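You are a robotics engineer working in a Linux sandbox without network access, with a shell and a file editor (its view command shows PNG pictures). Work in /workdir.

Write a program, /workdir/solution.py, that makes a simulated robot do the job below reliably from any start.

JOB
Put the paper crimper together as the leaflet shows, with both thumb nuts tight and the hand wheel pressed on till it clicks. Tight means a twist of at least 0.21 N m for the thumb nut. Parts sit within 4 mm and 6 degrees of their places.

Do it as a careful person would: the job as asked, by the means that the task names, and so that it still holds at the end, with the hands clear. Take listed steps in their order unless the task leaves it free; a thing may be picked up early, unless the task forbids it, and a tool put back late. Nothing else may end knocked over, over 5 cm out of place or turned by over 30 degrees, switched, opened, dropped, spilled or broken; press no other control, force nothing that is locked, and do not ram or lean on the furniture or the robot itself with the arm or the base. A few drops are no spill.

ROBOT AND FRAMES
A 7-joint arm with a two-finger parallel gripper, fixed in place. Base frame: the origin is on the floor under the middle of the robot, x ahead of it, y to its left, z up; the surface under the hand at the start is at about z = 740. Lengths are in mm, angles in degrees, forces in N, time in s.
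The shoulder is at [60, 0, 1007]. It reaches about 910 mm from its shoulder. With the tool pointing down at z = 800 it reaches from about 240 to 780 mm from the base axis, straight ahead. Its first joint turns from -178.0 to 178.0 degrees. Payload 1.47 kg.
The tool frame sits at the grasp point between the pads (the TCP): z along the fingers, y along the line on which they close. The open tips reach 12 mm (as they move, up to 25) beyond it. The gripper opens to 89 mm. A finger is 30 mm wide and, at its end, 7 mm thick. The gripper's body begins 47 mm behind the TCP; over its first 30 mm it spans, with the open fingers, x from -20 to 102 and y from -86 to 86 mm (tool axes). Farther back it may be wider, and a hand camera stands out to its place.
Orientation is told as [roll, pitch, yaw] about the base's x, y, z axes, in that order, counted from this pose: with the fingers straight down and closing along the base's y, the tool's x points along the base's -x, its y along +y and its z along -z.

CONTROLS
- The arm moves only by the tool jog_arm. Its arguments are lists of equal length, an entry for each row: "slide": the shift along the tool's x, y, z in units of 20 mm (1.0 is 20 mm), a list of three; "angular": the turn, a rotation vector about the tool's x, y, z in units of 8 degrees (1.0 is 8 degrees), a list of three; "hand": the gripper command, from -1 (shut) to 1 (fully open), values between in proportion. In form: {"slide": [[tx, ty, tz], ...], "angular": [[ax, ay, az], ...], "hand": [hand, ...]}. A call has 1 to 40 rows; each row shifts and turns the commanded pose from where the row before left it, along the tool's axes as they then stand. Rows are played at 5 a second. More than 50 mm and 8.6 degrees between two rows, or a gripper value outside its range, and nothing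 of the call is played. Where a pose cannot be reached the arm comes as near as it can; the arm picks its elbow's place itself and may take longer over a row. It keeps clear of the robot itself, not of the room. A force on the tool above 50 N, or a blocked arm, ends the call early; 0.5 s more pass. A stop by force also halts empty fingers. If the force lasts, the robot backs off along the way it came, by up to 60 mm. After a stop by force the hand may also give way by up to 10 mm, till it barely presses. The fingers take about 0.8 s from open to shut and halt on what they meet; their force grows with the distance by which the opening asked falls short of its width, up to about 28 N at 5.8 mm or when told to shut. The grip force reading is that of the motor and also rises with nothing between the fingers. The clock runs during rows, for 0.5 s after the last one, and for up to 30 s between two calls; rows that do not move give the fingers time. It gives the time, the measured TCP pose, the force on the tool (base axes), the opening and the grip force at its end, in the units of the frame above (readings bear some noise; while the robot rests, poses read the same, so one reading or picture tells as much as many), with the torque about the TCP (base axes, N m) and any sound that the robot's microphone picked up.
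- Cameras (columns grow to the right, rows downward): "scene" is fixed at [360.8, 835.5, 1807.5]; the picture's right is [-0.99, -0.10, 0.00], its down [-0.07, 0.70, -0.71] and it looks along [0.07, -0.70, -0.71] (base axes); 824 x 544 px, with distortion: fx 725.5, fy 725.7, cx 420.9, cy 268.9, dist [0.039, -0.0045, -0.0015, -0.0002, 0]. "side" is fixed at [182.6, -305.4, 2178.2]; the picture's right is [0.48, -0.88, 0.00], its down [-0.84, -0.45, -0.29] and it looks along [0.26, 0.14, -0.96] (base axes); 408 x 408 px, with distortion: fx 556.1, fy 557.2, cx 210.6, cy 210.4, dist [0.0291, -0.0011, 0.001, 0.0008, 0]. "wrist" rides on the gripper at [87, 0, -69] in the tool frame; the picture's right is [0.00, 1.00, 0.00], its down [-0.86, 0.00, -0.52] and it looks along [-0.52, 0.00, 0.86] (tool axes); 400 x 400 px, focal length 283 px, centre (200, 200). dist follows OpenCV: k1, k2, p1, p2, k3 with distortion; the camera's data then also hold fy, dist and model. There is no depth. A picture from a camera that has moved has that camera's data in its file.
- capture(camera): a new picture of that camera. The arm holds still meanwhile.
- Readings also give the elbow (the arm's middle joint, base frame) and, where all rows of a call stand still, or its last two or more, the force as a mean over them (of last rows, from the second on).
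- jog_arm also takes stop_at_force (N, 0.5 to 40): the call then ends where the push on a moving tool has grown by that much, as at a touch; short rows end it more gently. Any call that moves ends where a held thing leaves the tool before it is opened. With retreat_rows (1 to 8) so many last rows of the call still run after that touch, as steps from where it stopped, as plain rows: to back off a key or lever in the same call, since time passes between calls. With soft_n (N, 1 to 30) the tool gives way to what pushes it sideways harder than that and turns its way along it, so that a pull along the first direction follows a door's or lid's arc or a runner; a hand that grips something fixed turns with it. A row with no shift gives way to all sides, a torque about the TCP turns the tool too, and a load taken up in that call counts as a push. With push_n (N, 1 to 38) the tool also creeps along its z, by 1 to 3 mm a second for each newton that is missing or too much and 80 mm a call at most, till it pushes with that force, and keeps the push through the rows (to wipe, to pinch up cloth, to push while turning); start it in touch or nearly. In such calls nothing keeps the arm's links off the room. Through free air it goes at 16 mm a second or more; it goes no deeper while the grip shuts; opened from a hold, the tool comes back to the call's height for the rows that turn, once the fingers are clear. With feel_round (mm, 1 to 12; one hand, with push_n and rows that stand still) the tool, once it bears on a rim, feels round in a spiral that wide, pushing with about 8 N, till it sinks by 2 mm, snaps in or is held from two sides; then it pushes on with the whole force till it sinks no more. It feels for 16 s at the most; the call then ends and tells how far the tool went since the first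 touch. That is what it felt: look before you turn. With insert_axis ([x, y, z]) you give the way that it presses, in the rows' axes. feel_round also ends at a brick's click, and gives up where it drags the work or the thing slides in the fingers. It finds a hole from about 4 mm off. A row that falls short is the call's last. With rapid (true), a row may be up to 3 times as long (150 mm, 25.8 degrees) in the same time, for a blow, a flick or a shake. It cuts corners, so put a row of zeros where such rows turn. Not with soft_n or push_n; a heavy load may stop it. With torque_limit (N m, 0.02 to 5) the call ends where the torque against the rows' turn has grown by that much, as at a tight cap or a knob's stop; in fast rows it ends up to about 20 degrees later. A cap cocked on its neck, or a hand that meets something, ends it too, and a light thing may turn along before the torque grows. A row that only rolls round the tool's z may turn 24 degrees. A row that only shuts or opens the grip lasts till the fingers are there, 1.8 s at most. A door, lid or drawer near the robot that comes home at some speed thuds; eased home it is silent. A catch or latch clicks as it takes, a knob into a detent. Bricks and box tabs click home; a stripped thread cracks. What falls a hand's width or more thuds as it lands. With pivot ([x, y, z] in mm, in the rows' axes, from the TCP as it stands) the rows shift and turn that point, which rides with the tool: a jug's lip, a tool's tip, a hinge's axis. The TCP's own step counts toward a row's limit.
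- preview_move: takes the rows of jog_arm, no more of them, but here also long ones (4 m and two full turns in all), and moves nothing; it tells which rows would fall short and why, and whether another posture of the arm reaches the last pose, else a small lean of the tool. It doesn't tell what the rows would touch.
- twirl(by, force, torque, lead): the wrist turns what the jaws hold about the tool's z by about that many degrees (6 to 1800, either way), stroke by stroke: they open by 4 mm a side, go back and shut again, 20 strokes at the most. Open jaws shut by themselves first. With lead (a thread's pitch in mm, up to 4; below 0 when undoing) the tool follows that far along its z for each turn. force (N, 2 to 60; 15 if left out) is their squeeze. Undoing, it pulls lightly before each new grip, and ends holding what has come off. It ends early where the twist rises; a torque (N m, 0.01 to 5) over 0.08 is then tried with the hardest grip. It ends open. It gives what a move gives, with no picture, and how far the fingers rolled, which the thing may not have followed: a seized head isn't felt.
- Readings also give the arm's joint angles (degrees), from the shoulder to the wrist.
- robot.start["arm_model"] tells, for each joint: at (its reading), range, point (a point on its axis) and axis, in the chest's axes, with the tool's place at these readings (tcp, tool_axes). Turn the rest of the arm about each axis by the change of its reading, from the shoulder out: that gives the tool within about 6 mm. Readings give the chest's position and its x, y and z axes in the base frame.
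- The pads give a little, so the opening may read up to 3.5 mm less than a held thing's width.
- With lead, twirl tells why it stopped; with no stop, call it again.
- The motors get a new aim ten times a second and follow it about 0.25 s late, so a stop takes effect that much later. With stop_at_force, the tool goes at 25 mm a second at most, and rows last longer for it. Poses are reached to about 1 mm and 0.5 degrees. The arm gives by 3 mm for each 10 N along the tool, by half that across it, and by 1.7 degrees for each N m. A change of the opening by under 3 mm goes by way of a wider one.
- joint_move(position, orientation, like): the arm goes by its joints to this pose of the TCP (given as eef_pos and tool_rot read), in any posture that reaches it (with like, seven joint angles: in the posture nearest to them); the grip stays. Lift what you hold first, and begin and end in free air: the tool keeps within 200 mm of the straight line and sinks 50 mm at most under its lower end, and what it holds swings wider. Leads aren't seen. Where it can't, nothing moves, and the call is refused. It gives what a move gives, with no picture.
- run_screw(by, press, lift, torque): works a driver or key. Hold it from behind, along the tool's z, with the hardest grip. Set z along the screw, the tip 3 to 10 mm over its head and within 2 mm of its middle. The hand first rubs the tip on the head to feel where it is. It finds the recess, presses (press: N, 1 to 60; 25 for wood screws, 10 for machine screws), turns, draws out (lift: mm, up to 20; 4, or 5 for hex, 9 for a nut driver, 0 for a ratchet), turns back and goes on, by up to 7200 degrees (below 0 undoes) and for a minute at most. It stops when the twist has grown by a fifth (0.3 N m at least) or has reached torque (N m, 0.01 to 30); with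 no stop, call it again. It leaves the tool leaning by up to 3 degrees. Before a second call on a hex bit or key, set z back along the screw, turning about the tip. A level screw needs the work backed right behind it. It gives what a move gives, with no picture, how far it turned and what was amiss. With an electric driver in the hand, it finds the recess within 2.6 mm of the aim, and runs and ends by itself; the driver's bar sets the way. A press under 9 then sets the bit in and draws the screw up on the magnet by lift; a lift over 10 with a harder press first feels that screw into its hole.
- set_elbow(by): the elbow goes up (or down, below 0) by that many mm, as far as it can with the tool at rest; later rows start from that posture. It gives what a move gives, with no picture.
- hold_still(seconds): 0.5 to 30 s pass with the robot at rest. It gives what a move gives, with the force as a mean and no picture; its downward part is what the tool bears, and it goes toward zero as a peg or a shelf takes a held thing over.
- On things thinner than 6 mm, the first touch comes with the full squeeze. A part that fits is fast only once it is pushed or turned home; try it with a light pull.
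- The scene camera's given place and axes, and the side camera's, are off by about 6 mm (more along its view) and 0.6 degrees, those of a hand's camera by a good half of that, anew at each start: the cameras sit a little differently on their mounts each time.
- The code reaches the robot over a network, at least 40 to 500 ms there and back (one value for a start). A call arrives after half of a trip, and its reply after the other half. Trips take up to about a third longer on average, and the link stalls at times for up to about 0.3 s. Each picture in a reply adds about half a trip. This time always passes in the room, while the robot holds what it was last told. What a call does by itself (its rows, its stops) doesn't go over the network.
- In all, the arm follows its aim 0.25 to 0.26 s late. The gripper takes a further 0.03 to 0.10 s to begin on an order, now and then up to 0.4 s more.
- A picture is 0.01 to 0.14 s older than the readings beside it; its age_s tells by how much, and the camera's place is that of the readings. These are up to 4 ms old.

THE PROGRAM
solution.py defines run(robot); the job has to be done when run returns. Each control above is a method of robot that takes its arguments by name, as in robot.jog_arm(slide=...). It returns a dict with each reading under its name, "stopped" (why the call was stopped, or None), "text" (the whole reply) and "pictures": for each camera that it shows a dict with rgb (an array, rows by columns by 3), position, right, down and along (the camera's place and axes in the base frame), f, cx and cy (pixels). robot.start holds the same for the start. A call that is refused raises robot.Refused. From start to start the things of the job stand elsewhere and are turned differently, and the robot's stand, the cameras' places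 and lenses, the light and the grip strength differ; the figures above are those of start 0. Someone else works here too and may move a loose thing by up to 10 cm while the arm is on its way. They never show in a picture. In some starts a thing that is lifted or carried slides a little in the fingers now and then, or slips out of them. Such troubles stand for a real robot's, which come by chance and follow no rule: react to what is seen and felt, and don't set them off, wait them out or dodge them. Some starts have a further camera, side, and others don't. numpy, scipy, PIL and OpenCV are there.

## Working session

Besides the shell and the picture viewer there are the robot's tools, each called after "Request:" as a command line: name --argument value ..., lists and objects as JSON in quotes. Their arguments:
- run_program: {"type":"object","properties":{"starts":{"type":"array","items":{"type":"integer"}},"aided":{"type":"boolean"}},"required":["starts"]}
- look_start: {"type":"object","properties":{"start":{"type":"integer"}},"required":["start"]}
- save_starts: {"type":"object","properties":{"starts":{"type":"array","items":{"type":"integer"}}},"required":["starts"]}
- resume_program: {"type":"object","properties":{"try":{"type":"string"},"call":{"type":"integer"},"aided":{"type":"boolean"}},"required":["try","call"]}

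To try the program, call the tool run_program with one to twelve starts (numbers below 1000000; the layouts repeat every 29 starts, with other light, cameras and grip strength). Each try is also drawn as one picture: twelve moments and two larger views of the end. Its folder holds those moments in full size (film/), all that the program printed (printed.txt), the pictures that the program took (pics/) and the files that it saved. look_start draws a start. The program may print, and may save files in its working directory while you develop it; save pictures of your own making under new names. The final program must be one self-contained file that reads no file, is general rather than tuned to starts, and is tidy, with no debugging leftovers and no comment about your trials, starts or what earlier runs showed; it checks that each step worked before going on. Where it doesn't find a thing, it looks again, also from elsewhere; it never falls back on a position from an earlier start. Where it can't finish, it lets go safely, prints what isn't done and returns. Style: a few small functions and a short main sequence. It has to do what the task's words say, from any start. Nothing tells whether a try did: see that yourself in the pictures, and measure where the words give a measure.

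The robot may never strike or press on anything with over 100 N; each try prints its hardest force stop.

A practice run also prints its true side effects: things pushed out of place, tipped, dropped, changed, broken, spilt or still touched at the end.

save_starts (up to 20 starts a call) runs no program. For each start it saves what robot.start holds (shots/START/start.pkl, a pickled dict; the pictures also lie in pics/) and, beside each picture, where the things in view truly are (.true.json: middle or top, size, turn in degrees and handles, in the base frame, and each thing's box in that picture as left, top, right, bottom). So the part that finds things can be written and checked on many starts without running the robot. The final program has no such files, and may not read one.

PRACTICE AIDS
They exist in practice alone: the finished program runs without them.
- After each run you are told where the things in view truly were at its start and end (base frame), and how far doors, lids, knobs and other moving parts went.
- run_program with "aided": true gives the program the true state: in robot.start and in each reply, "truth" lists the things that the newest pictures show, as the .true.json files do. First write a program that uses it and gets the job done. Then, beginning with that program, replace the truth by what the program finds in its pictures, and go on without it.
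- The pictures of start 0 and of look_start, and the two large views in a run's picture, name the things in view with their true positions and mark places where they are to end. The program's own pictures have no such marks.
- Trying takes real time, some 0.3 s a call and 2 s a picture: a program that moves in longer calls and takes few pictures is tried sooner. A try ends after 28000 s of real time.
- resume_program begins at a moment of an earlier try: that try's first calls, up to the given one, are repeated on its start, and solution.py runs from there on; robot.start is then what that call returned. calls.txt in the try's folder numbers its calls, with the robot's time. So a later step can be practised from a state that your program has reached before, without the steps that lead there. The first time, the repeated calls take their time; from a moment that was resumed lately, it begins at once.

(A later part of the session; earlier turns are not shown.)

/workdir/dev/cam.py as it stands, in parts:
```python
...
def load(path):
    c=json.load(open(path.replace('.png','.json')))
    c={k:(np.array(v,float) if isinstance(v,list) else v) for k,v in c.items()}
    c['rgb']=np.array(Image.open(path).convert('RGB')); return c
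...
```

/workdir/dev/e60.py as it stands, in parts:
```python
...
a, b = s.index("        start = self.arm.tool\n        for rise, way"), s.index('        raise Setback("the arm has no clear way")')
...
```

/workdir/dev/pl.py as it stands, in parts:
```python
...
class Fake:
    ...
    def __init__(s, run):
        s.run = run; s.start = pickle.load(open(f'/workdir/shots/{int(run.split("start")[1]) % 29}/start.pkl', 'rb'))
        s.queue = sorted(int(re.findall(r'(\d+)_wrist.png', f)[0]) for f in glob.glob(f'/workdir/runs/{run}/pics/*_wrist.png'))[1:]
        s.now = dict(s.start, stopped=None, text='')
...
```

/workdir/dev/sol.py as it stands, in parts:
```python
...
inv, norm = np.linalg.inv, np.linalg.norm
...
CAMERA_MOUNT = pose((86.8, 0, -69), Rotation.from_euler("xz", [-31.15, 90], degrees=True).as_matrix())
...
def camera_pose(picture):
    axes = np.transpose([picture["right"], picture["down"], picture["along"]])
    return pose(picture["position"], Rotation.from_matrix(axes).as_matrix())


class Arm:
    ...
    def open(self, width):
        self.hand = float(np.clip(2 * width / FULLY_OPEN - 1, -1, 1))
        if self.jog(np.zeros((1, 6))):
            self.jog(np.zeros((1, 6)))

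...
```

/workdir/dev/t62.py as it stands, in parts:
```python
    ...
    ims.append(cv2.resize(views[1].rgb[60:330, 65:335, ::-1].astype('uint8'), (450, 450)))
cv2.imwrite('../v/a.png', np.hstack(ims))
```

Request:
run_program --starts '[734,735,736,737,738,739,740,741,742,743,744,746]'

```text
start 734: the program ran to its end; ended at 929 s after 434 calls; force stops 0; side effects: none; picture: runs/040_start734/film.png
truly, at the start (base frame, mm): bearing block middle [643.0, -211.0, 754.0], turned -130.0 degrees; bearing block middle [433.0, -67.0, 754.0], turned 179.0 degrees; bearing block middle [437.0, 219.0, 754.0], turned 176.0 degrees; bearing block middle [546.0, 43.0, 754.0], turned -176.0 degrees; drive roller middle [632.0, 104.0, 761.0], turned -178.0 degrees; top roller middle [695.0, 116.0, 761.0], turned -178.0 degrees; paper guide middle [629.0, -283.0, 748.0], turned -57.0 degrees; paper guide middle [824.0, -353.0, 748.0], turned -153.0 degrees; bridge plate middle [542.0, -240.0, 750.0], turned -92.0 degrees; thumb nut middle [432.0, -201.0, 747.0], turned 121.0 degrees; thumb nut middle [721.0, -141.0, 747.0], turned -71.0 degrees; hand wheel middle [709.0, -281.0, 758.0], turned 105.0 degrees
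truly, at the end (base frame, mm): bearing block middle [619.0, -110.0, 800.0], turned -90.0 degrees; bearing block middle [618.0, -9.0, 772.0], turned 90.0 degrees; bearing block middle [618.0, -110.0, 772.0], turned 91.0 degrees; bearing block middle [618.0, -9.0, 800.0], turned -90.0 degrees; drive roller middle [618.0, -71.0, 780.0], turned -180.0 degrees; top roller middle [618.0, -60.0, 808.0], turned -180.0 degrees; paper guide middle [661.0, -60.0, 792.0], turned -90.0 degrees; paper guide middle [576.0, -60.0, 792.0], turned -90.0 degrees; bridge plate middle [618.0, -60.0, 825.0], turned 90.0 degrees; thumb nut middle [597.0, -10.0, 842.0], turned 118.0 degrees; thumb nut middle [639.0, -110.0, 842.0], turned -41.0 degrees; hand wheel middle [618.0, -141.0, 780.0], turned 4.0 degrees; roller rest middle [662.0, 115.0, 751.0], turned -88.0 degrees; black straw middle [473.0, 313.0, 745.0], turned -91.0 degrees
The paper crimper is put together.

start 735: the program ran to its end; ended at 1071 s after 509 calls; force stops 0; side effects: none; picture: runs/040_start735/film.png
truly, at the start (base frame, mm): bearing block middle [698.0, 121.0, 754.0], turned -31.0 degrees; bearing block middle [520.0, -88.0, 754.0], turned 110.0 degrees; bearing block middle [639.0, -26.0, 754.0], turned -9.0 degrees; bearing block middle [681.0, -280.0, 754.0], turned 105.0 degrees; drive roller middle [455.0, 28.0, 761.0], turned 177.0 degrees; top roller middle [520.0, 35.0, 761.0], turned 177.0 degrees; paper guide middle [449.0, -100.0, 748.0], turned -153.0 degrees; paper guide middle [562.0, -308.0, 748.0], turned -48.0 degrees; bridge plate middle [414.0, -241.0, 750.0], turned 55.0 degrees; thumb nut middle [577.0, -460.0, 747.0], turned 49.0 degrees; thumb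 nut middle [737.0, -262.0, 747.0], turned -118.0 degrees; hand wheel middle [710.0, -418.0, 758.0], turned 63.0 degrees
truly, at the end (base frame, mm): bearing block middle [619.0, -109.0, 800.0], turned -90.0 degrees; bearing block middle [618.0, -109.0, 772.0], turned 90.0 degrees; bearing block middle [618.0, -210.0, 772.0], turned -90.0 degrees; bearing block middle [618.0, -211.0, 800.0], turned 90.0 degrees; drive roller middle [618.0, -170.0, 780.0], turned 180.0 degrees; top roller middle [618.0, -160.0, 808.0], turned 0.0 degrees; paper guide middle [662.0, -160.0, 792.0], turned -90.0 degrees; paper guide middle [576.0, -160.0, 792.0], turned 90.0 degrees; bridge plate middle [618.0, -160.0, 825.0], turned -90.0 degrees; thumb nut middle [597.0, -110.0, 842.0], turned 9.0 degrees; thumb nut middle [639.0, -210.0, 842.0], turned -108.0 degrees; hand wheel middle [618.0, -240.0, 780.0], turned 1.0 degrees; roller rest middle [488.0, 36.0, 751.0], turned -93.0 degrees; black straw middle [473.0, 213.0, 745.0], turned -91.0 degrees; black straw middle [520.0, 221.0, 745.0], turned -88.0 degrees; blue straw middle [567.0, 215.0, 745.0], turned -91.0 degrees
The paper crimper is put together.

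start 736: the program ran to its end; ended at 831 s after 339 calls; force stops 0; side effects: none; picture: runs/040_start736/film.png
truly, at the start (base frame, mm): bearing block middle [578.0, 13.0, 754.0], turned 84.0 degrees; bearing block middle [719.0, 264.0, 754.0], turned -8.0 degrees; bearing block middle [561.0, -30.0, 754.0], turned 5.0 degrees; bearing block middle [381.0, 195.0, 754.0], turned 96.0 degrees; drive roller middle [586.0, 288.0, 761.0], turned -162.0 degrees; top roller middle [644.0, 317.0, 761.0], turned -162.0 degrees; paper guide middle [814.0, -168.0, 748.0], turned 173.0 degrees; paper guide middle [680.0, 18.0, 748.0], turned -7.0 degrees; bridge plate middle [523.0, -159.0, 750.0], turned 138.0 degrees; thumb nut middle [734.0, -139.0, 747.0], turned -106.0 degrees; thumb nut middle [494.0, 182.0, 747.0], turned -18.0 degrees; hand wheel middle [669.0, -66.0, 758.0], turned 58.0 degrees
truly, at the end (base frame, mm): bearing block middle [618.0, 191.0, 800.0], turned 90.0 degrees; bearing block middle [618.0, 90.0, 800.0], turned -90.0 degrees; bearing block middle [618.0, 90.0, 772.0], turned 90.0 degrees; bearing block middle [618.0, 191.0, 772.0], turned 90.0 degrees; drive roller middle [618.0, 129.0, 780.0], turned 180.0 degrees; top roller middle [618.0, 140.0, 808.0], turned -180.0 degrees; paper guide middle [575.0, 140.0, 792.0], turned 90.0 degrees; paper guide middle [662.0, 140.0, 792.0], turned 90.0 degrees; bridge plate middle [618.0, 140.0, 825.0], turned 90.0 degrees; thumb nut middle [639.0, 90.0, 842.0], turned -137.0 degrees; thumb nut middle [597.0, 190.0, 842.0], turned 16.0 degrees; hand wheel middle [618.0, 59.0, 780.0], turned 178.0 degrees
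The paper crimper is put together.

start 737: the program ran to its end; ended at 830 s after 379 calls; force stops 0; side effects: none; picture: runs/040_start737/film.png
truly, at the start (base frame, mm): bearing block middle [350.0, 301.0, 754.0], turned 173.0 degrees; bearing block middle [433.0, 176.0, 754.0], turned 70.0 degrees; bearing block middle [671.0, 278.0, 754.0], turned 142.0 degrees; bearing block middle [697.0, 367.0, 754.0], turned -118.0 degrees; drive roller middle [527.0, 340.0, 761.0], turned 174.0 degrees; top roller middle [592.0, 343.0, 761.0], turned 174.0 degrees; paper guide middle [558.0, 3.0, 748.0], turned -176.0 degrees; paper guide middle [549.0, -88.0, 748.0], turned -24.0 degrees; bridge plate middle [411.0, 67.0, 750.0], turned 139.0 degrees; thumb nut middle [675.0, 26.0, 747.0], turned -34.0 degrees; thumb nut middle [714.0, -43.0, 747.0], turned -4.0 degrees; hand wheel middle [596.0, -169.0, 758.0], turned 69.0 degrees
truly, at the end (base frame, mm): bearing block middle [617.0, 90.0, 772.0], turned 90.0 degrees; bearing block middle [618.0, 191.0, 772.0], turned 90.0 degrees; bearing block middle [618.0, 191.0, 800.0], turned 90.0 degrees; bearing block middle [618.0, 90.0, 800.0], turned -91.0 degrees; drive roller middle [617.0, 130.0, 780.0], turned 180.0 degrees; top roller middle [617.0, 140.0, 808.0], turned 0.0 degrees; paper guide middle [575.0, 140.0, 792.0], turned -90.0 degrees; paper guide middle [661.0, 140.0, 792.0], turned -90.0 degrees; bridge plate middle [617.0, 140.0, 825.0], turned 90.0 degrees; thumb nut middle [597.0, 190.0, 842.0], turned -137.0 degrees; thumb nut middle [639.0, 90.0, 842.0], turned -70.0 degrees; hand wheel middle [617.0, 60.0, 780.0], turned 179.0 degrees
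The paper crimper is put together.

start 738: the program ran to its end; ended at 1081 s after 452 calls; force stops 0; side effects: none; picture: runs/040_start738/film.png
truly, at the start (base frame, mm): bearing block middle [714.0, 103.0, 754.0], turned 177.0 degrees; bearing block middle [801.0, 139.0, 754.0], turned -160.0 degrees; bearing block middle [404.0, 146.0, 754.0], turned 65.0 degrees; bearing block middle [724.0, 162.0, 754.0], turned 129.0 degrees; drive roller middle [597.0, 201.0, 761.0], turned 169.0 degrees; top roller middle [661.0, 199.0, 761.0], turned 169.0 degrees; paper guide middle [538.0, 66.0, 748.0], turned 72.0 degrees; paper guide middle [666.0, -189.0, 748.0], turned -114.0 degrees; bridge plate middle [456.0, -108.0, 750.0], turned 52.0 degrees; thumb nut middle [675.0, -347.0, 747.0], turned -41.0 degrees; thumb nut middle [759.0, -125.0, 747.0], turned -57.0 degrees; hand wheel middle [712.0, -268.0, 758.0], turned 75.0 degrees; roller rest middle [629.0, 205.0, 751.0], turned -101.0 degrees
truly, at the end (base frame, mm): bearing block middle [668.0, -59.0, 772.0], turned -90.0 degrees; bearing block middle [668.0, -60.0, 800.0], turned -90.0 degrees; bearing block middle [668.0, 41.0, 772.0], turned 90.0 degrees; bearing block middle [668.0, 41.0, 800.0], turned 90.0 degrees; drive roller middle [669.0, -21.0, 780.0], turned -180.0 degrees; top roller middle [668.0, -10.0, 808.0], turned -180.0 degrees; paper guide middle [712.0, -10.0, 792.0], turned -90.0 degrees; paper guide middle [626.0, -10.0, 792.0], turned -90.0 degrees; bridge plate middle [668.0, -10.0, 825.0], turned 90.0 degrees; thumb nut middle [647.0, 40.0, 842.0], turned -76.0 degrees; thumb nut middle [689.0, -60.0, 842.0], turned -50.0 degrees; hand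 wheel middle [669.0, -92.0, 780.0], turned 1.0 degrees; roller rest middle [630.0, 205.0, 751.0], turned -101.0 degrees
The paper crimper is put together.

start 739: the program ran to its end; ended at 1545 s after 707 calls; force stops 0; side effects: none; picture: runs/040_start739/film.png
truly, at the start (base frame, mm): bearing block middle [438.0, 157.0, 754.0], turned 89.0 degrees; bearing block middle [644.0, 277.0, 754.0], turned -53.0 degrees; bearing block middle [719.0, 275.0, 754.0], turned 58.0 degrees; bearing block middle [589.0, 32.0, 754.0], turned -34.0 degrees; drive roller middle [473.0, 346.0, 761.0], turned -177.0 degrees; top roller middle [536.0, 359.0, 761.0], turned -177.0 degrees; paper guide middle [469.0, -36.0, 748.0], turned -38.0 degrees; paper guide middle [682.0, -42.0, 748.0], turned -46.0 degrees; bridge plate middle [453.0, 75.0, 750.0], turned 146.0 degrees; thumb nut middle [830.0, -199.0, 747.0], turned 152.0 degrees; thumb nut middle [468.0, -109.0, 747.0], turned -169.0 degrees; hand wheel middle [602.0, -70.0, 758.0], turned 113.0 degrees
truly, at the end (base frame, mm): bearing block middle [618.0, 191.0, 772.0], turned 90.0 degrees; bearing block middle [618.0, 191.0, 800.0], turned -90.0 degrees; bearing block middle [617.0, 90.0, 800.0], turned -90.0 degrees; bearing block middle [618.0, 90.0, 772.0], turned 90.0 degrees; drive roller middle [618.0, 129.0, 780.0], turned 180.0 degrees; top roller middle [618.0, 139.0, 808.0], turned 0.0 degrees; paper guide middle [661.0, 140.0, 792.0], turned -90.0 degrees; paper guide middle [576.0, 140.0, 792.0], turned 90.0 degrees; bridge plate middle [617.0, 140.0, 825.0], turned -90.0 degrees; thumb nut middle [639.0, 90.0, 842.0], turned 116.0 degrees; thumb nut middle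 [597.0, 190.0, 842.0], turned 165.0 degrees; hand wheel middle [618.0, 59.0, 780.0], turned 179.0 degrees
solution.py:923: UserWarning: Gimbal lock detected. Setting third angle to zero since it is not possible to uniquely determine all angles.
  self.arm.move(T)
The paper crimper is put together.

start 740: the program ran to its end; ended at 856 s after 380 calls; force stops 0; side effects: none; picture: runs/040_start740/film.png
truly, at the start (base frame, mm): bearing block middle [726.0, -254.0, 754.0], turned -24.0 degrees; bearing block middle [721.0, 69.0, 754.0], turned 82.0 degrees; bearing block middle [775.0, 92.0, 754.0], turned -97.0 degrees; bearing block middle [447.0, 4.0, 754.0], turned 92.0 degrees; drive roller middle [580.0, 104.0, 761.0], turned -176.0 degrees; top roller middle [643.0, 118.0, 761.0], turned -176.0 degrees; paper guide middle [502.0, -249.0, 748.0], turned 96.0 degrees; paper guide middle [776.0, -48.0, 748.0], turned 118.0 degrees; bridge plate middle [495.0, -119.0, 750.0], turned -124.0 degrees; thumb nut middle [646.0, -3.0, 747.0], turned -48.0 degrees; thumb nut middle [673.0, -260.0, 747.0], turned -91.0 degrees; hand wheel middle [671.0, -351.0, 758.0], turned 92.0 degrees; roller rest middle [610.0, 116.0, 751.0], turned -86.0 degrees
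truly, at the end (base frame, mm): bearing block middle [668.0, -59.0, 800.0], turned -90.0 degrees; bearing block middle [668.0, -160.0, 772.0], turned 90.0 degrees; bearing block middle [669.0, -161.0, 800.0], turned -90.0 degrees; bearing block middle [668.0, -59.0, 772.0], turned 90.0 degrees; drive roller middle [668.0, -122.0, 780.0], turned -180.0 degrees; top roller middle [669.0, -112.0, 808.0], turned -180.0 degrees; paper guide middle [711.0, -110.0, 792.0], turned -90.0 degrees; paper guide middle [625.0, -110.0, 792.0], turned -90.0 degrees; bridge plate middle [669.0, -111.0, 825.0], turned 90.0 degrees; thumb nut middle [689.0, -160.0, 842.0], turned 16.0 degrees; thumb nut middle [647.0, -60.0, 842.0], turned -164.0 degrees; hand wheel middle [668.0, -192.0, 780.0], turned 1.0 degrees; roller rest middle [611.0, 116.0, 751.0], turned -87.0 degrees; black straw middle [523.0, 263.0, 745.0], turned -91.0 degrees; black straw middle [570.0, 271.0, 745.0], turned -88.0 degrees; blue straw middle [617.0, 265.0, 745.0], turned -91.0 degrees
The paper crimper is put together.

start 741: the program ran to its end; ended at 995 s after 444 calls; force stops 0; side effects: none; picture: runs/040_start741/film.png
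truly, at the start (base frame, mm): bearing block middle [603.0, 306.0, 754.0], turned 1.0 degrees; bearing block middle [621.0, 237.0, 754.0], turned 92.0 degrees; bearing block middle [510.0, 61.0, 754.0], turned -46.0 degrees; bearing block middle [734.0, 111.0, 754.0], turned 111.0 degrees; drive roller middle [489.0, 230.0, 761.0], turned -172.0 degrees; top roller middle [551.0, 249.0, 761.0], turned -172.0 degrees; paper guide middle [725.0, -136.0, 748.0], turned -19.0 degrees; paper guide middle [459.0, -52.0, 748.0], turned -24.0 degrees; bridge plate middle [512.0, -240.0, 750.0], turned -97.0 degrees; thumb nut middle [732.0, 37.0, 747.0], turned -42.0 degrees; thumb nut middle [813.0, -234.0, 747.0], turned 77.0 degrees; hand wheel middle [604.0, -205.0, 758.0], turned 118.0 degrees; black straw middle [473.0, 413.0, 745.0], turned -91.0 degrees; roller rest middle [518.0, 244.0, 751.0], turned -82.0 degrees; black straw middle [520.0, 421.0, 745.0], turned -88.0 degrees; wooden bead middle [470.0, 518.0, 747.0], turned 0.0 degrees
truly, at the end (base frame, mm): bearing block middle [617.0, 91.0, 800.0], turned 90.0 degrees; bearing block middle [617.0, -10.0, 772.0], turned 90.0 degrees; bearing block middle [618.0, 91.0, 772.0], turned -90.0 degrees; bearing block middle [618.0, -10.0, 800.0], turned 90.0 degrees; drive roller middle [617.0, 29.0, 780.0], turned -180.0 degrees; top roller middle [617.0, 40.0, 808.0], turned -180.0 degrees; paper guide middle [575.0, 40.0, 792.0], turned -90.0 degrees; paper guide middle [661.0, 40.0, 792.0], turned -90.0 degrees; bridge plate middle [618.0, 39.0, 825.0], turned 90.0 degrees; thumb nut middle [597.0, 90.0, 842.0], turned 125.0 degrees; thumb nut middle [639.0, -10.0, 842.0], turned 38.0 degrees; hand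 wheel middle [617.0, -41.0, 780.0], turned 1.0 degrees; roller rest middle [518.0, 244.0, 751.0], turned -82.0 degrees
The paper crimper is put together.

start 742: the program ran to its end; ended at 995 s after 401 calls; force stops 0; side effects: none; picture: runs/040_start742/film.png
truly, at the start (base frame, mm): bearing block middle [457.0, -89.0, 754.0], turned -22.0 degrees; bearing block middle [787.0, -142.0, 754.0], turned 17.0 degrees; bearing block middle [715.0, 67.0, 754.0], turned -131.0 degrees; bearing block middle [511.0, -93.0, 754.0], turned 160.0 degrees; drive roller middle [480.0, 17.0, 761.0], turned -162.0 degrees; top roller middle [538.0, 46.0, 761.0], turned -162.0 degrees; paper guide middle [520.0, -200.0, 748.0], turned 55.0 degrees; paper guide middle [613.0, -315.0, 748.0], turned -12.0 degrees; bridge plate middle [515.0, -325.0, 750.0], turned -78.0 degrees; thumb nut middle [715.0, -242.0, 747.0], turned 15.0 degrees; thumb nut middle [797.0, -6.0, 747.0], turned 16.0 degrees; hand wheel middle [684.0, -392.0, 758.0], turned 128.0 degrees
truly, at the end (base frame, mm): bearing block middle [667.0, -59.0, 772.0], turned -90.0 degrees; bearing block middle [667.0, -159.0, 800.0], turned 90.0 degrees; bearing block middle [667.0, -59.0, 800.0], turned -90.0 degrees; bearing block middle [667.0, -159.0, 772.0], turned 90.0 degrees; drive roller middle [667.0, -121.0, 780.0], turned -180.0 degrees; top roller middle [667.0, -110.0, 808.0], turned -180.0 degrees; paper guide middle [711.0, -109.0, 792.0], turned 90.0 degrees; paper guide middle [625.0, -110.0, 792.0], turned -90.0 degrees; bridge plate middle [667.0, -110.0, 825.0], turned -90.0 degrees; thumb nut middle [647.0, -60.0, 842.0], turned 18.0 degrees; thumb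 nut middle [689.0, -160.0, 842.0], turned -163.0 degrees; hand wheel middle [667.0, -192.0, 780.0], turned 180.0 degrees; roller rest middle [507.0, 36.0, 751.0], turned -72.0 degrees; black straw middle [523.0, 263.0, 745.0], turned -91.0 degrees; black straw middle [570.0, 271.0, 745.0], turned -88.0 degrees; blue straw middle [617.0, 265.0, 745.0], turned -91.0 degrees
The paper crimper is put together.

start 743: the program ran to its end; ended at 1081 s after 526 calls; force stops 0; side effects: none; picture: runs/040_start743/film.png
truly, at the start (base frame, mm): bearing block middle [481.0, -219.0, 754.0], turned 151.0 degrees; bearing block middle [572.0, 18.0, 754.0], turned 31.0 degrees; bearing block middle [779.0, 141.0, 754.0], turned -66.0 degrees; bearing block middle [656.0, 93.0, 754.0], turned -92.0 degrees; drive roller middle [442.0, -52.0, 761.0], turned -174.0 degrees; top roller middle [505.0, -36.0, 761.0], turned -174.0 degrees; paper guide middle [673.0, 33.0, 748.0], turned 37.0 degrees; paper guide middle [657.0, -339.0, 748.0], turned 119.0 degrees; bridge plate middle [462.0, -351.0, 750.0], turned -173.0 degrees; thumb nut middle [542.0, -439.0, 747.0], turned -154.0 degrees; thumb nut middle [677.0, -442.0, 747.0], turned 148.0 degrees; hand wheel middle [743.0, -369.0, 758.0], turned 63.0 degrees; roller rest middle [472.0, -39.0, 751.0], turned -84.0 degrees
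truly, at the end (base frame, mm): bearing block middle [618.0, -109.0, 772.0], turned 90.0 degrees; bearing block middle [618.0, -210.0, 772.0], turned 90.0 degrees; bearing block middle [618.0, -210.0, 800.0], turned -91.0 degrees; bearing block middle [618.0, -109.0, 800.0], turned -90.0 degrees; drive roller middle [618.0, -171.0, 780.0], turned -180.0 degrees; top roller middle [618.0, -161.0, 808.0], turned -179.0 degrees; paper guide middle [662.0, -160.0, 792.0], turned 90.0 degrees; paper guide middle [576.0, -160.0, 792.0], turned 90.0 degrees; bridge plate middle [618.0, -160.0, 825.0], turned 90.0 degrees; thumb nut middle [597.0, -110.0, 842.0], turned 160.0 degrees; thumb nut middle [639.0, -210.0, 842.0], turned 127.0 degrees; hand wheel middle [619.0, -241.0, 780.0], turned 178.0 degrees; roller rest middle [473.0, -39.0, 751.0], turned -85.0 degrees; black straw middle [473.0, 213.0, 745.0], turned -91.0 degrees; black straw middle [520.0, 221.0, 745.0], turned -88.0 degrees; blue straw middle [567.0, 215.0, 745.0], turned -91.0 degrees
The paper crimper is put together.

start 744: the program ran to its end; ended at 1553 s after 747 calls; force stops 0; side effects: none; picture: runs/040_start744/film.png
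truly, at the start (base frame, mm): bearing block middle [509.0, -78.0, 754.0], turned 86.0 degrees; bearing block middle [400.0, 229.0, 754.0], turned -169.0 degrees; bearing block middle [636.0, 171.0, 754.0], turned -53.0 degrees; bearing block middle [671.0, 270.0, 754.0], turned -19.0 degrees; drive roller middle [519.0, 233.0, 761.0], turned 180.0 degrees; top roller middle [583.0, 242.0, 761.0], turned 180.0 degrees; paper guide middle [559.0, -263.0, 748.0], turned 133.0 degrees; paper guide middle [773.0, -170.0, 748.0], turned -79.0 degrees; bridge plate middle [616.0, -130.0, 750.0], turned -136.0 degrees; thumb nut middle [807.0, -295.0, 747.0], turned -142.0 degrees; thumb nut middle [471.0, -270.0, 747.0], turned -58.0 degrees; hand wheel middle [706.0, -227.0, 758.0], turned 94.0 degrees
truly, at the end (base frame, mm): bearing block middle [619.0, -10.0, 772.0], turned 90.0 degrees; bearing block middle [618.0, 91.0, 772.0], turned -90.0 degrees; bearing block middle [618.0, 91.0, 800.0], turned -90.0 degrees; bearing block middle [619.0, -10.0, 800.0], turned -90.0 degrees; drive roller middle [618.0, 30.0, 780.0], turned 180.0 degrees; top roller middle [619.0, 41.0, 808.0], turned 0.0 degrees; paper guide middle [662.0, 40.0, 792.0], turned -90.0 degrees; paper guide middle [576.0, 40.0, 792.0], turned -90.0 degrees; bridge plate middle [617.0, 40.0, 825.0], turned 90.0 degrees; thumb nut middle [639.0, -10.0, 842.0], turned -165.0 degrees; thumb nut middle [597.0, 90.0, 842.0], turned -72.0 degrees; hand wheel middle [618.0, -41.0, 780.0], turned 176.0 degrees; roller rest middle [550.0, 243.0, 751.0], turned -90.0 degrees
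The paper crimper is put together.

start 746: the program ran to its end; ended at 922 s after 418 calls; force stops 0; side effects: none; picture: runs/040_start746/film.png
truly, at the start (base frame, mm): bearing block middle [778.0, 69.0, 754.0], turned -155.0 degrees; bearing block middle [619.0, 59.0, 754.0], turned -102.0 degrees; bearing block middle [619.0, -47.0, 754.0], turned 34.0 degrees; bearing block middle [675.0, 70.0, 754.0], turned -125.0 degrees; drive roller middle [483.0, -20.0, 761.0], turned -148.0 degrees; top roller middle [532.0, 22.0, 761.0], turned -148.0 degrees; paper guide middle [422.0, -148.0, 748.0], turned 109.0 degrees; paper guide middle [634.0, -345.0, 748.0], turned 58.0 degrees; bridge plate middle [494.0, -372.0, 750.0], turned -147.0 degrees; thumb nut middle [499.0, -248.0, 747.0], turned 16.0 degrees; thumb nut middle [752.0, -506.0, 747.0], turned -103.0 degrees; hand wheel middle [719.0, -428.0, 758.0], turned 99.0 degrees; black straw middle [473.0, 213.0, 745.0], turned -91.0 degrees; roller rest middle [504.0, 5.0, 751.0], turned -58.0 degrees; black straw middle [520.0, 221.0, 745.0], turned -88.0 degrees; blue straw middle [567.0, 215.0, 745.0], turned -91.0 degrees
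truly, at the end (base frame, mm): bearing block middle [618.0, -211.0, 800.0], turned -90.0 degrees; bearing block middle [618.0, -210.0, 772.0], turned -90.0 degrees; bearing block middle [618.0, -109.0, 772.0], turned -90.0 degrees; bearing block middle [618.0, -109.0, 800.0], turned -90.0 degrees; drive roller middle [619.0, -170.0, 780.0], turned 180.0 degrees; top roller middle [618.0, -160.0, 808.0], turned 0.0 degrees; paper guide middle [661.0, -160.0, 792.0], turned 90.0 degrees; paper guide middle [575.0, -160.0, 792.0], turned 90.0 degrees; bridge plate middle [618.0, -160.0, 825.0], turned -90.0 degrees; thumb nut middle [597.0, -110.0, 842.0], turned 18.0 degrees; thumb nut middle [639.0, -210.0, 842.0], turned -106.0 degrees; hand wheel middle [619.0, -240.0, 780.0], turned 179.0 degrees; roller rest middle [504.0, 5.0, 751.0], turned -58.0 degrees; black straw middle [473.0, 213.0, 745.0], turned -91.0 degrees; black straw middle [520.0, 221.0, 745.0], turned -88.0 degrees; blue straw middle [567.0, 215.0, 745.0], turned -91.0 degrees
The paper crimper is put together.
```

```bash
cd /workdir/dev && cat > t63.py <<'E'
from pl import *
for d in sorted(glob.glob('/workdir/runs/040_*')):
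    run = d.split('/')[-1]
    Q = sorted(int(re.findall(r'(\d+)_wrist.png', f)[0]) for f in glob.glob(f'{d}/pics/*_wrist.png'))[1:]
    calls = [l.split() for l in open(f'{d}/calls.txt') if 'capture' in l]
    tools = [camera_pose(json.load(open(f'{d}/pics/{n:03d}_wrist.json'))) @ inv(CAMERA_MOUNT) for n in Q]
    down = [(T @ CAMERA_MOUNT)[2, 2] < -.995 and T[2, 3] > 1000 for T in tools]
    low = [T[2, 3] < 800 for T in tools]
    first = low.index(True); out = []; busy = False
    for i in range(first, len(Q)):
        if down[i] and not busy:
            busy = True
            out.append(f"   t={calls[i][1]} call {calls[i][0]}: before {[(Q[k], tools[k][:3,3].round().astype(int).tolist()) for k in (i-2, i-1)]} -> {Q[i]}")
        if low[i]: busy = False
    print(run, len(Q), len(calls)); print('\n'.join(out))
E
python t63.py; grep -c set_elbow ../runs/040_*/calls.txt | grep -v ':0'
```

```text
040_start734 111 111

040_start735 128 128

040_start736 86 86

040_start737 95 95

040_start738 106 106

040_start739 169 169

040_start740 89 89

040_start741 108 108

040_start742 97 97

040_start743 132 132

040_start744 182 182

040_start746 100 100
```

View /workdir/runs/040_start739/film.png

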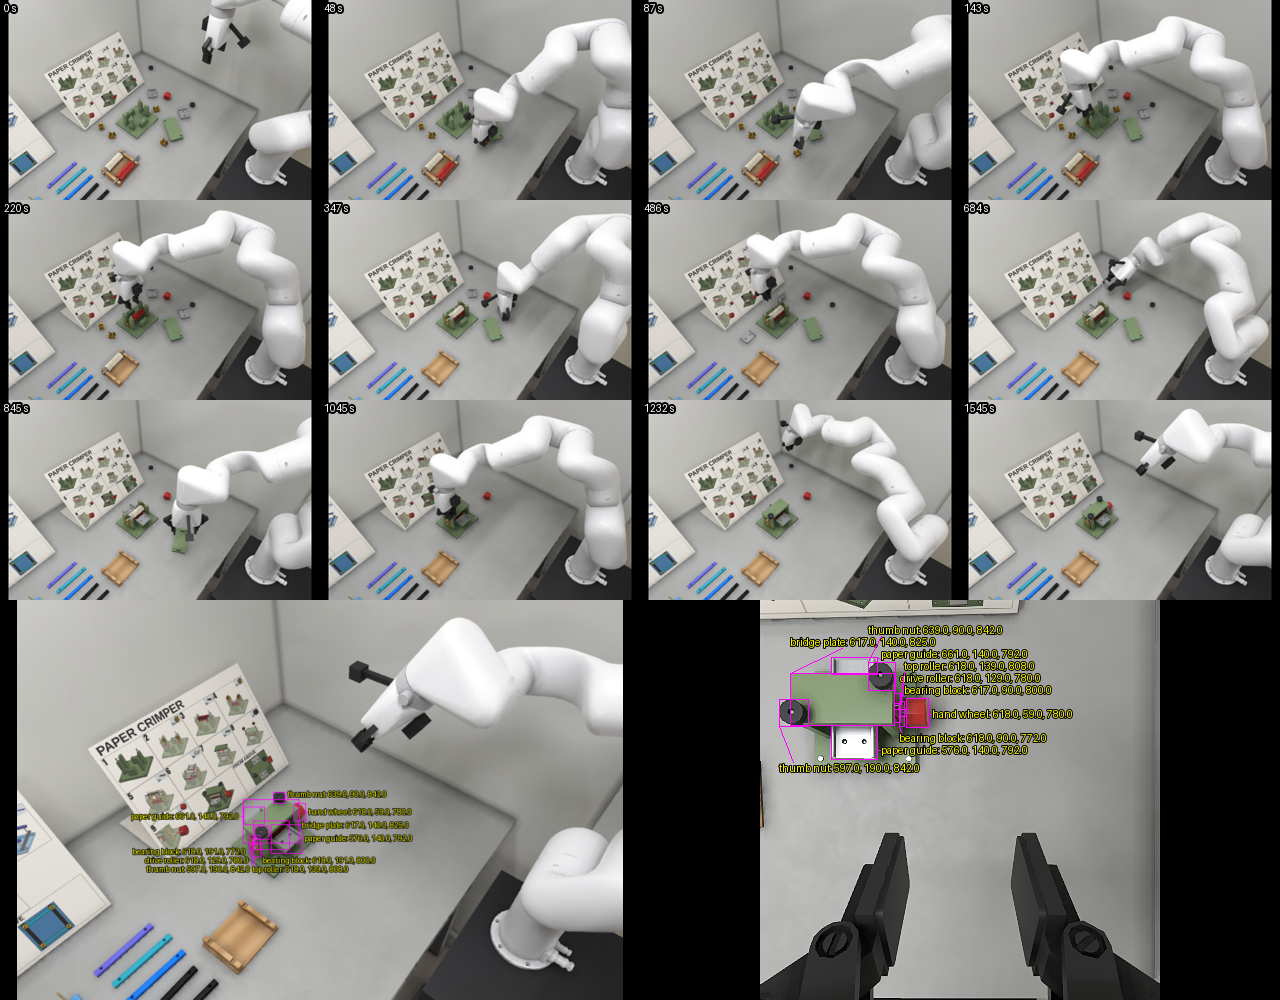

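View /workdir/runs/040_start744/film.png

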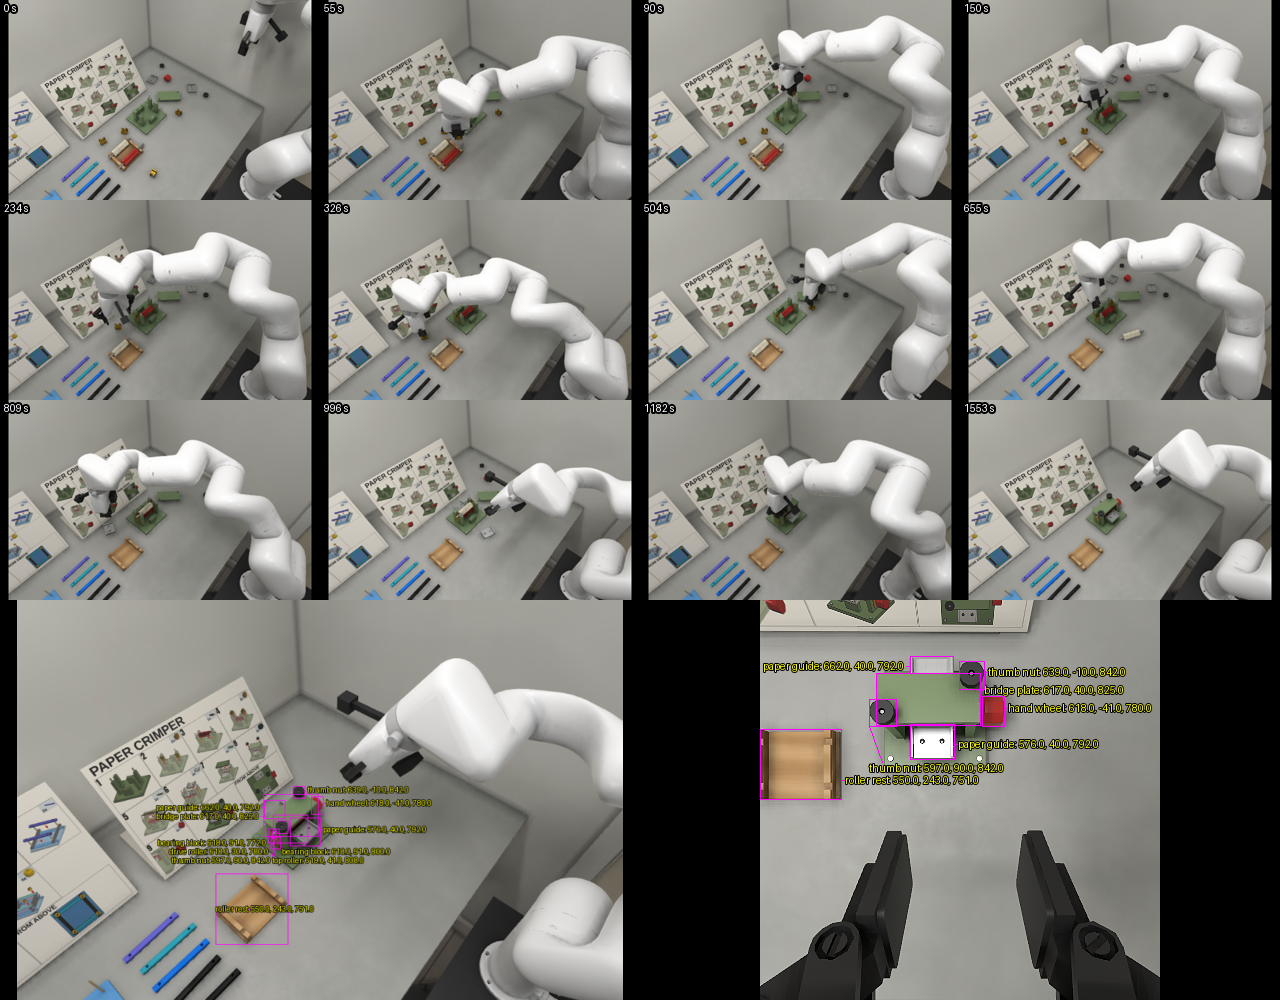

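```bash
cd /workdir/dev && cat > t63.py <<'E'
from pl import *
tiles = []
for d in sorted(glob.glob('/workdir/runs/040_*')):
    run = d.split('/')[-1]
    Q = sorted(int(re.findall(r'(\d+)_wrist.png', f)[0]) for f in glob.glob(f'{d}/pics/*_wrist.png'))[1:]
    allc = [l.split() for l in open(f'{d}/calls.txt')]
    calls = [c for c in allc if 'capture' in c]
    cams = [camera_pose(json.load(open(f'{d}/pics/{n:03d}_wrist.json'))) for n in Q]
    tools = [C @ inv(CAMERA_MOUNT) for C in cams]
    down = [C[2, 2] < -.995 and C[2, 3] > 1085 for C in cams]
    low = [T[2, 3] < 800 for T in tools]
    first = [T[2, 3] < 860 for T in tools].index(True); out = []; busy = False
    for i in range(first, len(Q)):
        if down[i] and not busy:
            busy = True
            between = ''.join(c[3][:3] + ' ' for c in allc[int(calls[i-1][0]):int(calls[i][0])-1])
            out.append(f"   t={calls[i][1]} pic {Q[i-1]} at {tools[i-1][:3,3].round().astype(int).tolist()} then {between}-> {Q[i]}")
            im = cv2.resize(cv2.imread(f'{d}/pics/{Q[i-1]:03d}_wrist.png')[60:340, 60:340], (220, 220))
            cv2.putText(im, f'{run[-3:]} #{Q[i-1]}', (4, 16), 0, .55, (0, 255, 255), 2); tiles.append(im)
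        if low[i]: busy = False
    print(run); print('\n'.join(out))
tiles += [np.zeros_like(tiles[0])] * (-len(tiles) % 7)
cv2.imwrite('../v/a.png', np.vstack([np.hstack(tiles[k:k+7]) for k in range(0, len(tiles), 7)]))
E
python t63.py
```

```text
040_start734
   t=243.1 pic 196 at [633, -280, 764] then jog joi jog jog jog joi -> 203
   t=384.4 pic 281 at [570, -59, 892] then jog joi jog jog jog jog jog joi -> 291
   t=865.2 pic 434 at [707, -275, 826] then jog joi -> 437
040_start735
   t=63.4 pic 37 at [619, -111, 906] then joi joi jog jog jog jog jog joi -> 49
   t=291.7 pic 207 at [618, -112, 907] then joi joi jog jog jog jog jog joi -> 217
   t=518.2 pic 376 at [414, -242, 769] then jog joi jog jog joi -> 382
040_start736

040_start737
   t=52.4 pic 26 at [347, 301, 834] then joi jog joi jog jog jog jog joi joi -> 39
   t=110.5 pic 82 at [344, 363, 834] then jog joi joi -> 87
040_start738
   t=106.0 pic 65 at [715, 102, 779] then jog joi joi jog jog joi -> 74
040_start739
   t=58.8 pic 34 at [438, 156, 779] then jog joi joi jog jog joi -> 42
   t=361.9 pic 249 at [473, -33, 764] then jog joi joi jog jog jog joi -> 257
   t=448.1 pic 294 at [667, 140, 892] then jog joi joi jog jog jog jog jog joi -> 305
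   t=491.4 pic 324 at [686, -39, 765] then jog joi joi jog jog jog joi -> 333
   t=596.5 pic 388 at [701, 23, 837] then jog joi -> 391
   t=794.4 pic 497 at [618, 139, 897] then joi joi jog jog jog joi joi -> 505
   t=1236.1 pic 663 at [833, -200, 827] then joi jog joi jog jog jog jog jog joi -> 674
040_start740

040_start741
   t=135.9 pic 95 at [617, 38, 818] then jog joi joi jog jog jog jog jog joi joi -> 109
   t=470.0 pic 346 at [733, 38, 823] then joi jog joi jog jog jog jog joi -> 356
040_start742
   t=60.8 pic 26 at [457, -88, 834] then joi jog joi jog jog jog jog joi -> 38
040_start743
   t=37.5 pic 26 at [481, -219, 834] then jog joi -> 30
   t=188.2 pic 138 at [618, -160, 898] then joi joi jog jog jog jog jog joi joi -> 150
   t=391.1 pic 299 at [677, 28, 764] then jog jog jog jog joi -> 306
   t=494.1 pic 363 at [653, -342, 765] then jog jog jog jog joi -> 370
040_start744
   t=201.6 pic 145 at [671, 271, 778] then jog joi jog jog joi -> 152
   t=351.9 pic 234 at [618, -10, 906] then joi joi jog jog jog jog jog joi -> 244
   t=421.1 pic 280 at [555, -83, 779] then jog jog jog jog joi -> 286
   t=572.3 pic 366 at [618, 41, 899] then joi joi jog jog jog jog jog joi joi -> 377
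   t=638.5 pic 409 at [618, 41, 898] then joi joi jog jog jog jog jog joi joi -> 420
   t=749.5 pic 482 at [667, 41, 892] then jog joi joi jog jog jog jog jog joi -> 492
   t=812.8 pic 524 at [685, 196, 764] then jog joi joi jog jog jog joi -> 533
   t=971.7 pic 612 at [571, 41, 892] then jog joi jog jog jog jog jog joi -> 621
040_start746
   t=174.3 pic 142 at [777, 69, 826] then jog joi -> 145
```

View /workdir/v/a.png

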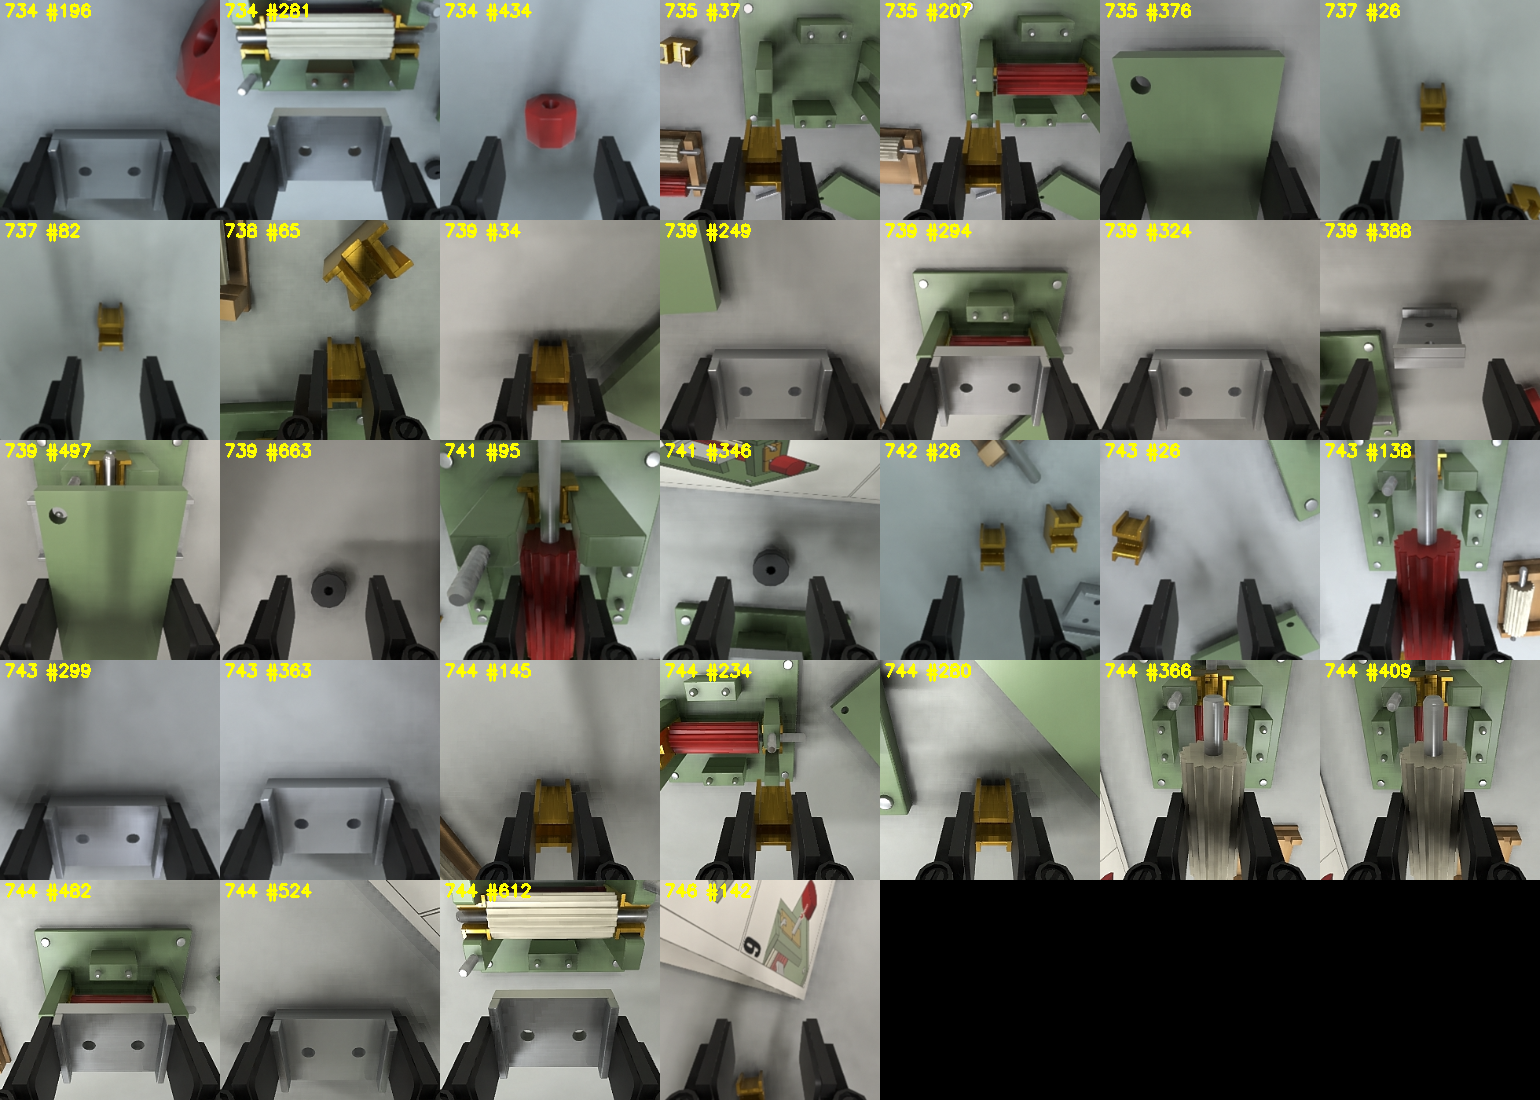

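```bash
cd /workdir && cmp solution.py runs/040_start746/solution.py && echo "same as last run"; wc -l solution.py; sed -n 1,28p solution.py; grep -nE "print\(|truth|pickle|imwrite|imread|[^.]open\(|sleep|harness|debug|trial|TODO" solution.py; awk 'length>120' solution.py | wc -l
```

```text
same as last run
1507 solution.py
"""Puts the paper crimper together, step by step as its leaflet shows.

Things are found by fitting their outlines to pictures of the hand camera.
A pose is a 4 x 4 matrix in the base frame; lengths are in mm, angles in degrees.
"""
from contextlib import suppress
from dataclasses import dataclass
from functools import cache, cached_property, partial
from itertools import combinations, pairwise, product

import cv2
import numpy as np
from scipy.spatial import ConvexHull
from scipy.spatial.transform import Rotation

inv, norm = np.linalg.inv, np.linalg.norm

TABLE = 740


class Setback(Exception):
    """Something went amiss that another attempt may mend."""


class Unfinished(Exception):
    """The job cannot be carried on."""


804:    def open(self, width):
1502:        print(f"Stopped: {trouble}.")
1507:    print(f"Not fitted: {left}." if left else "The paper crimper is put together.")
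0
```

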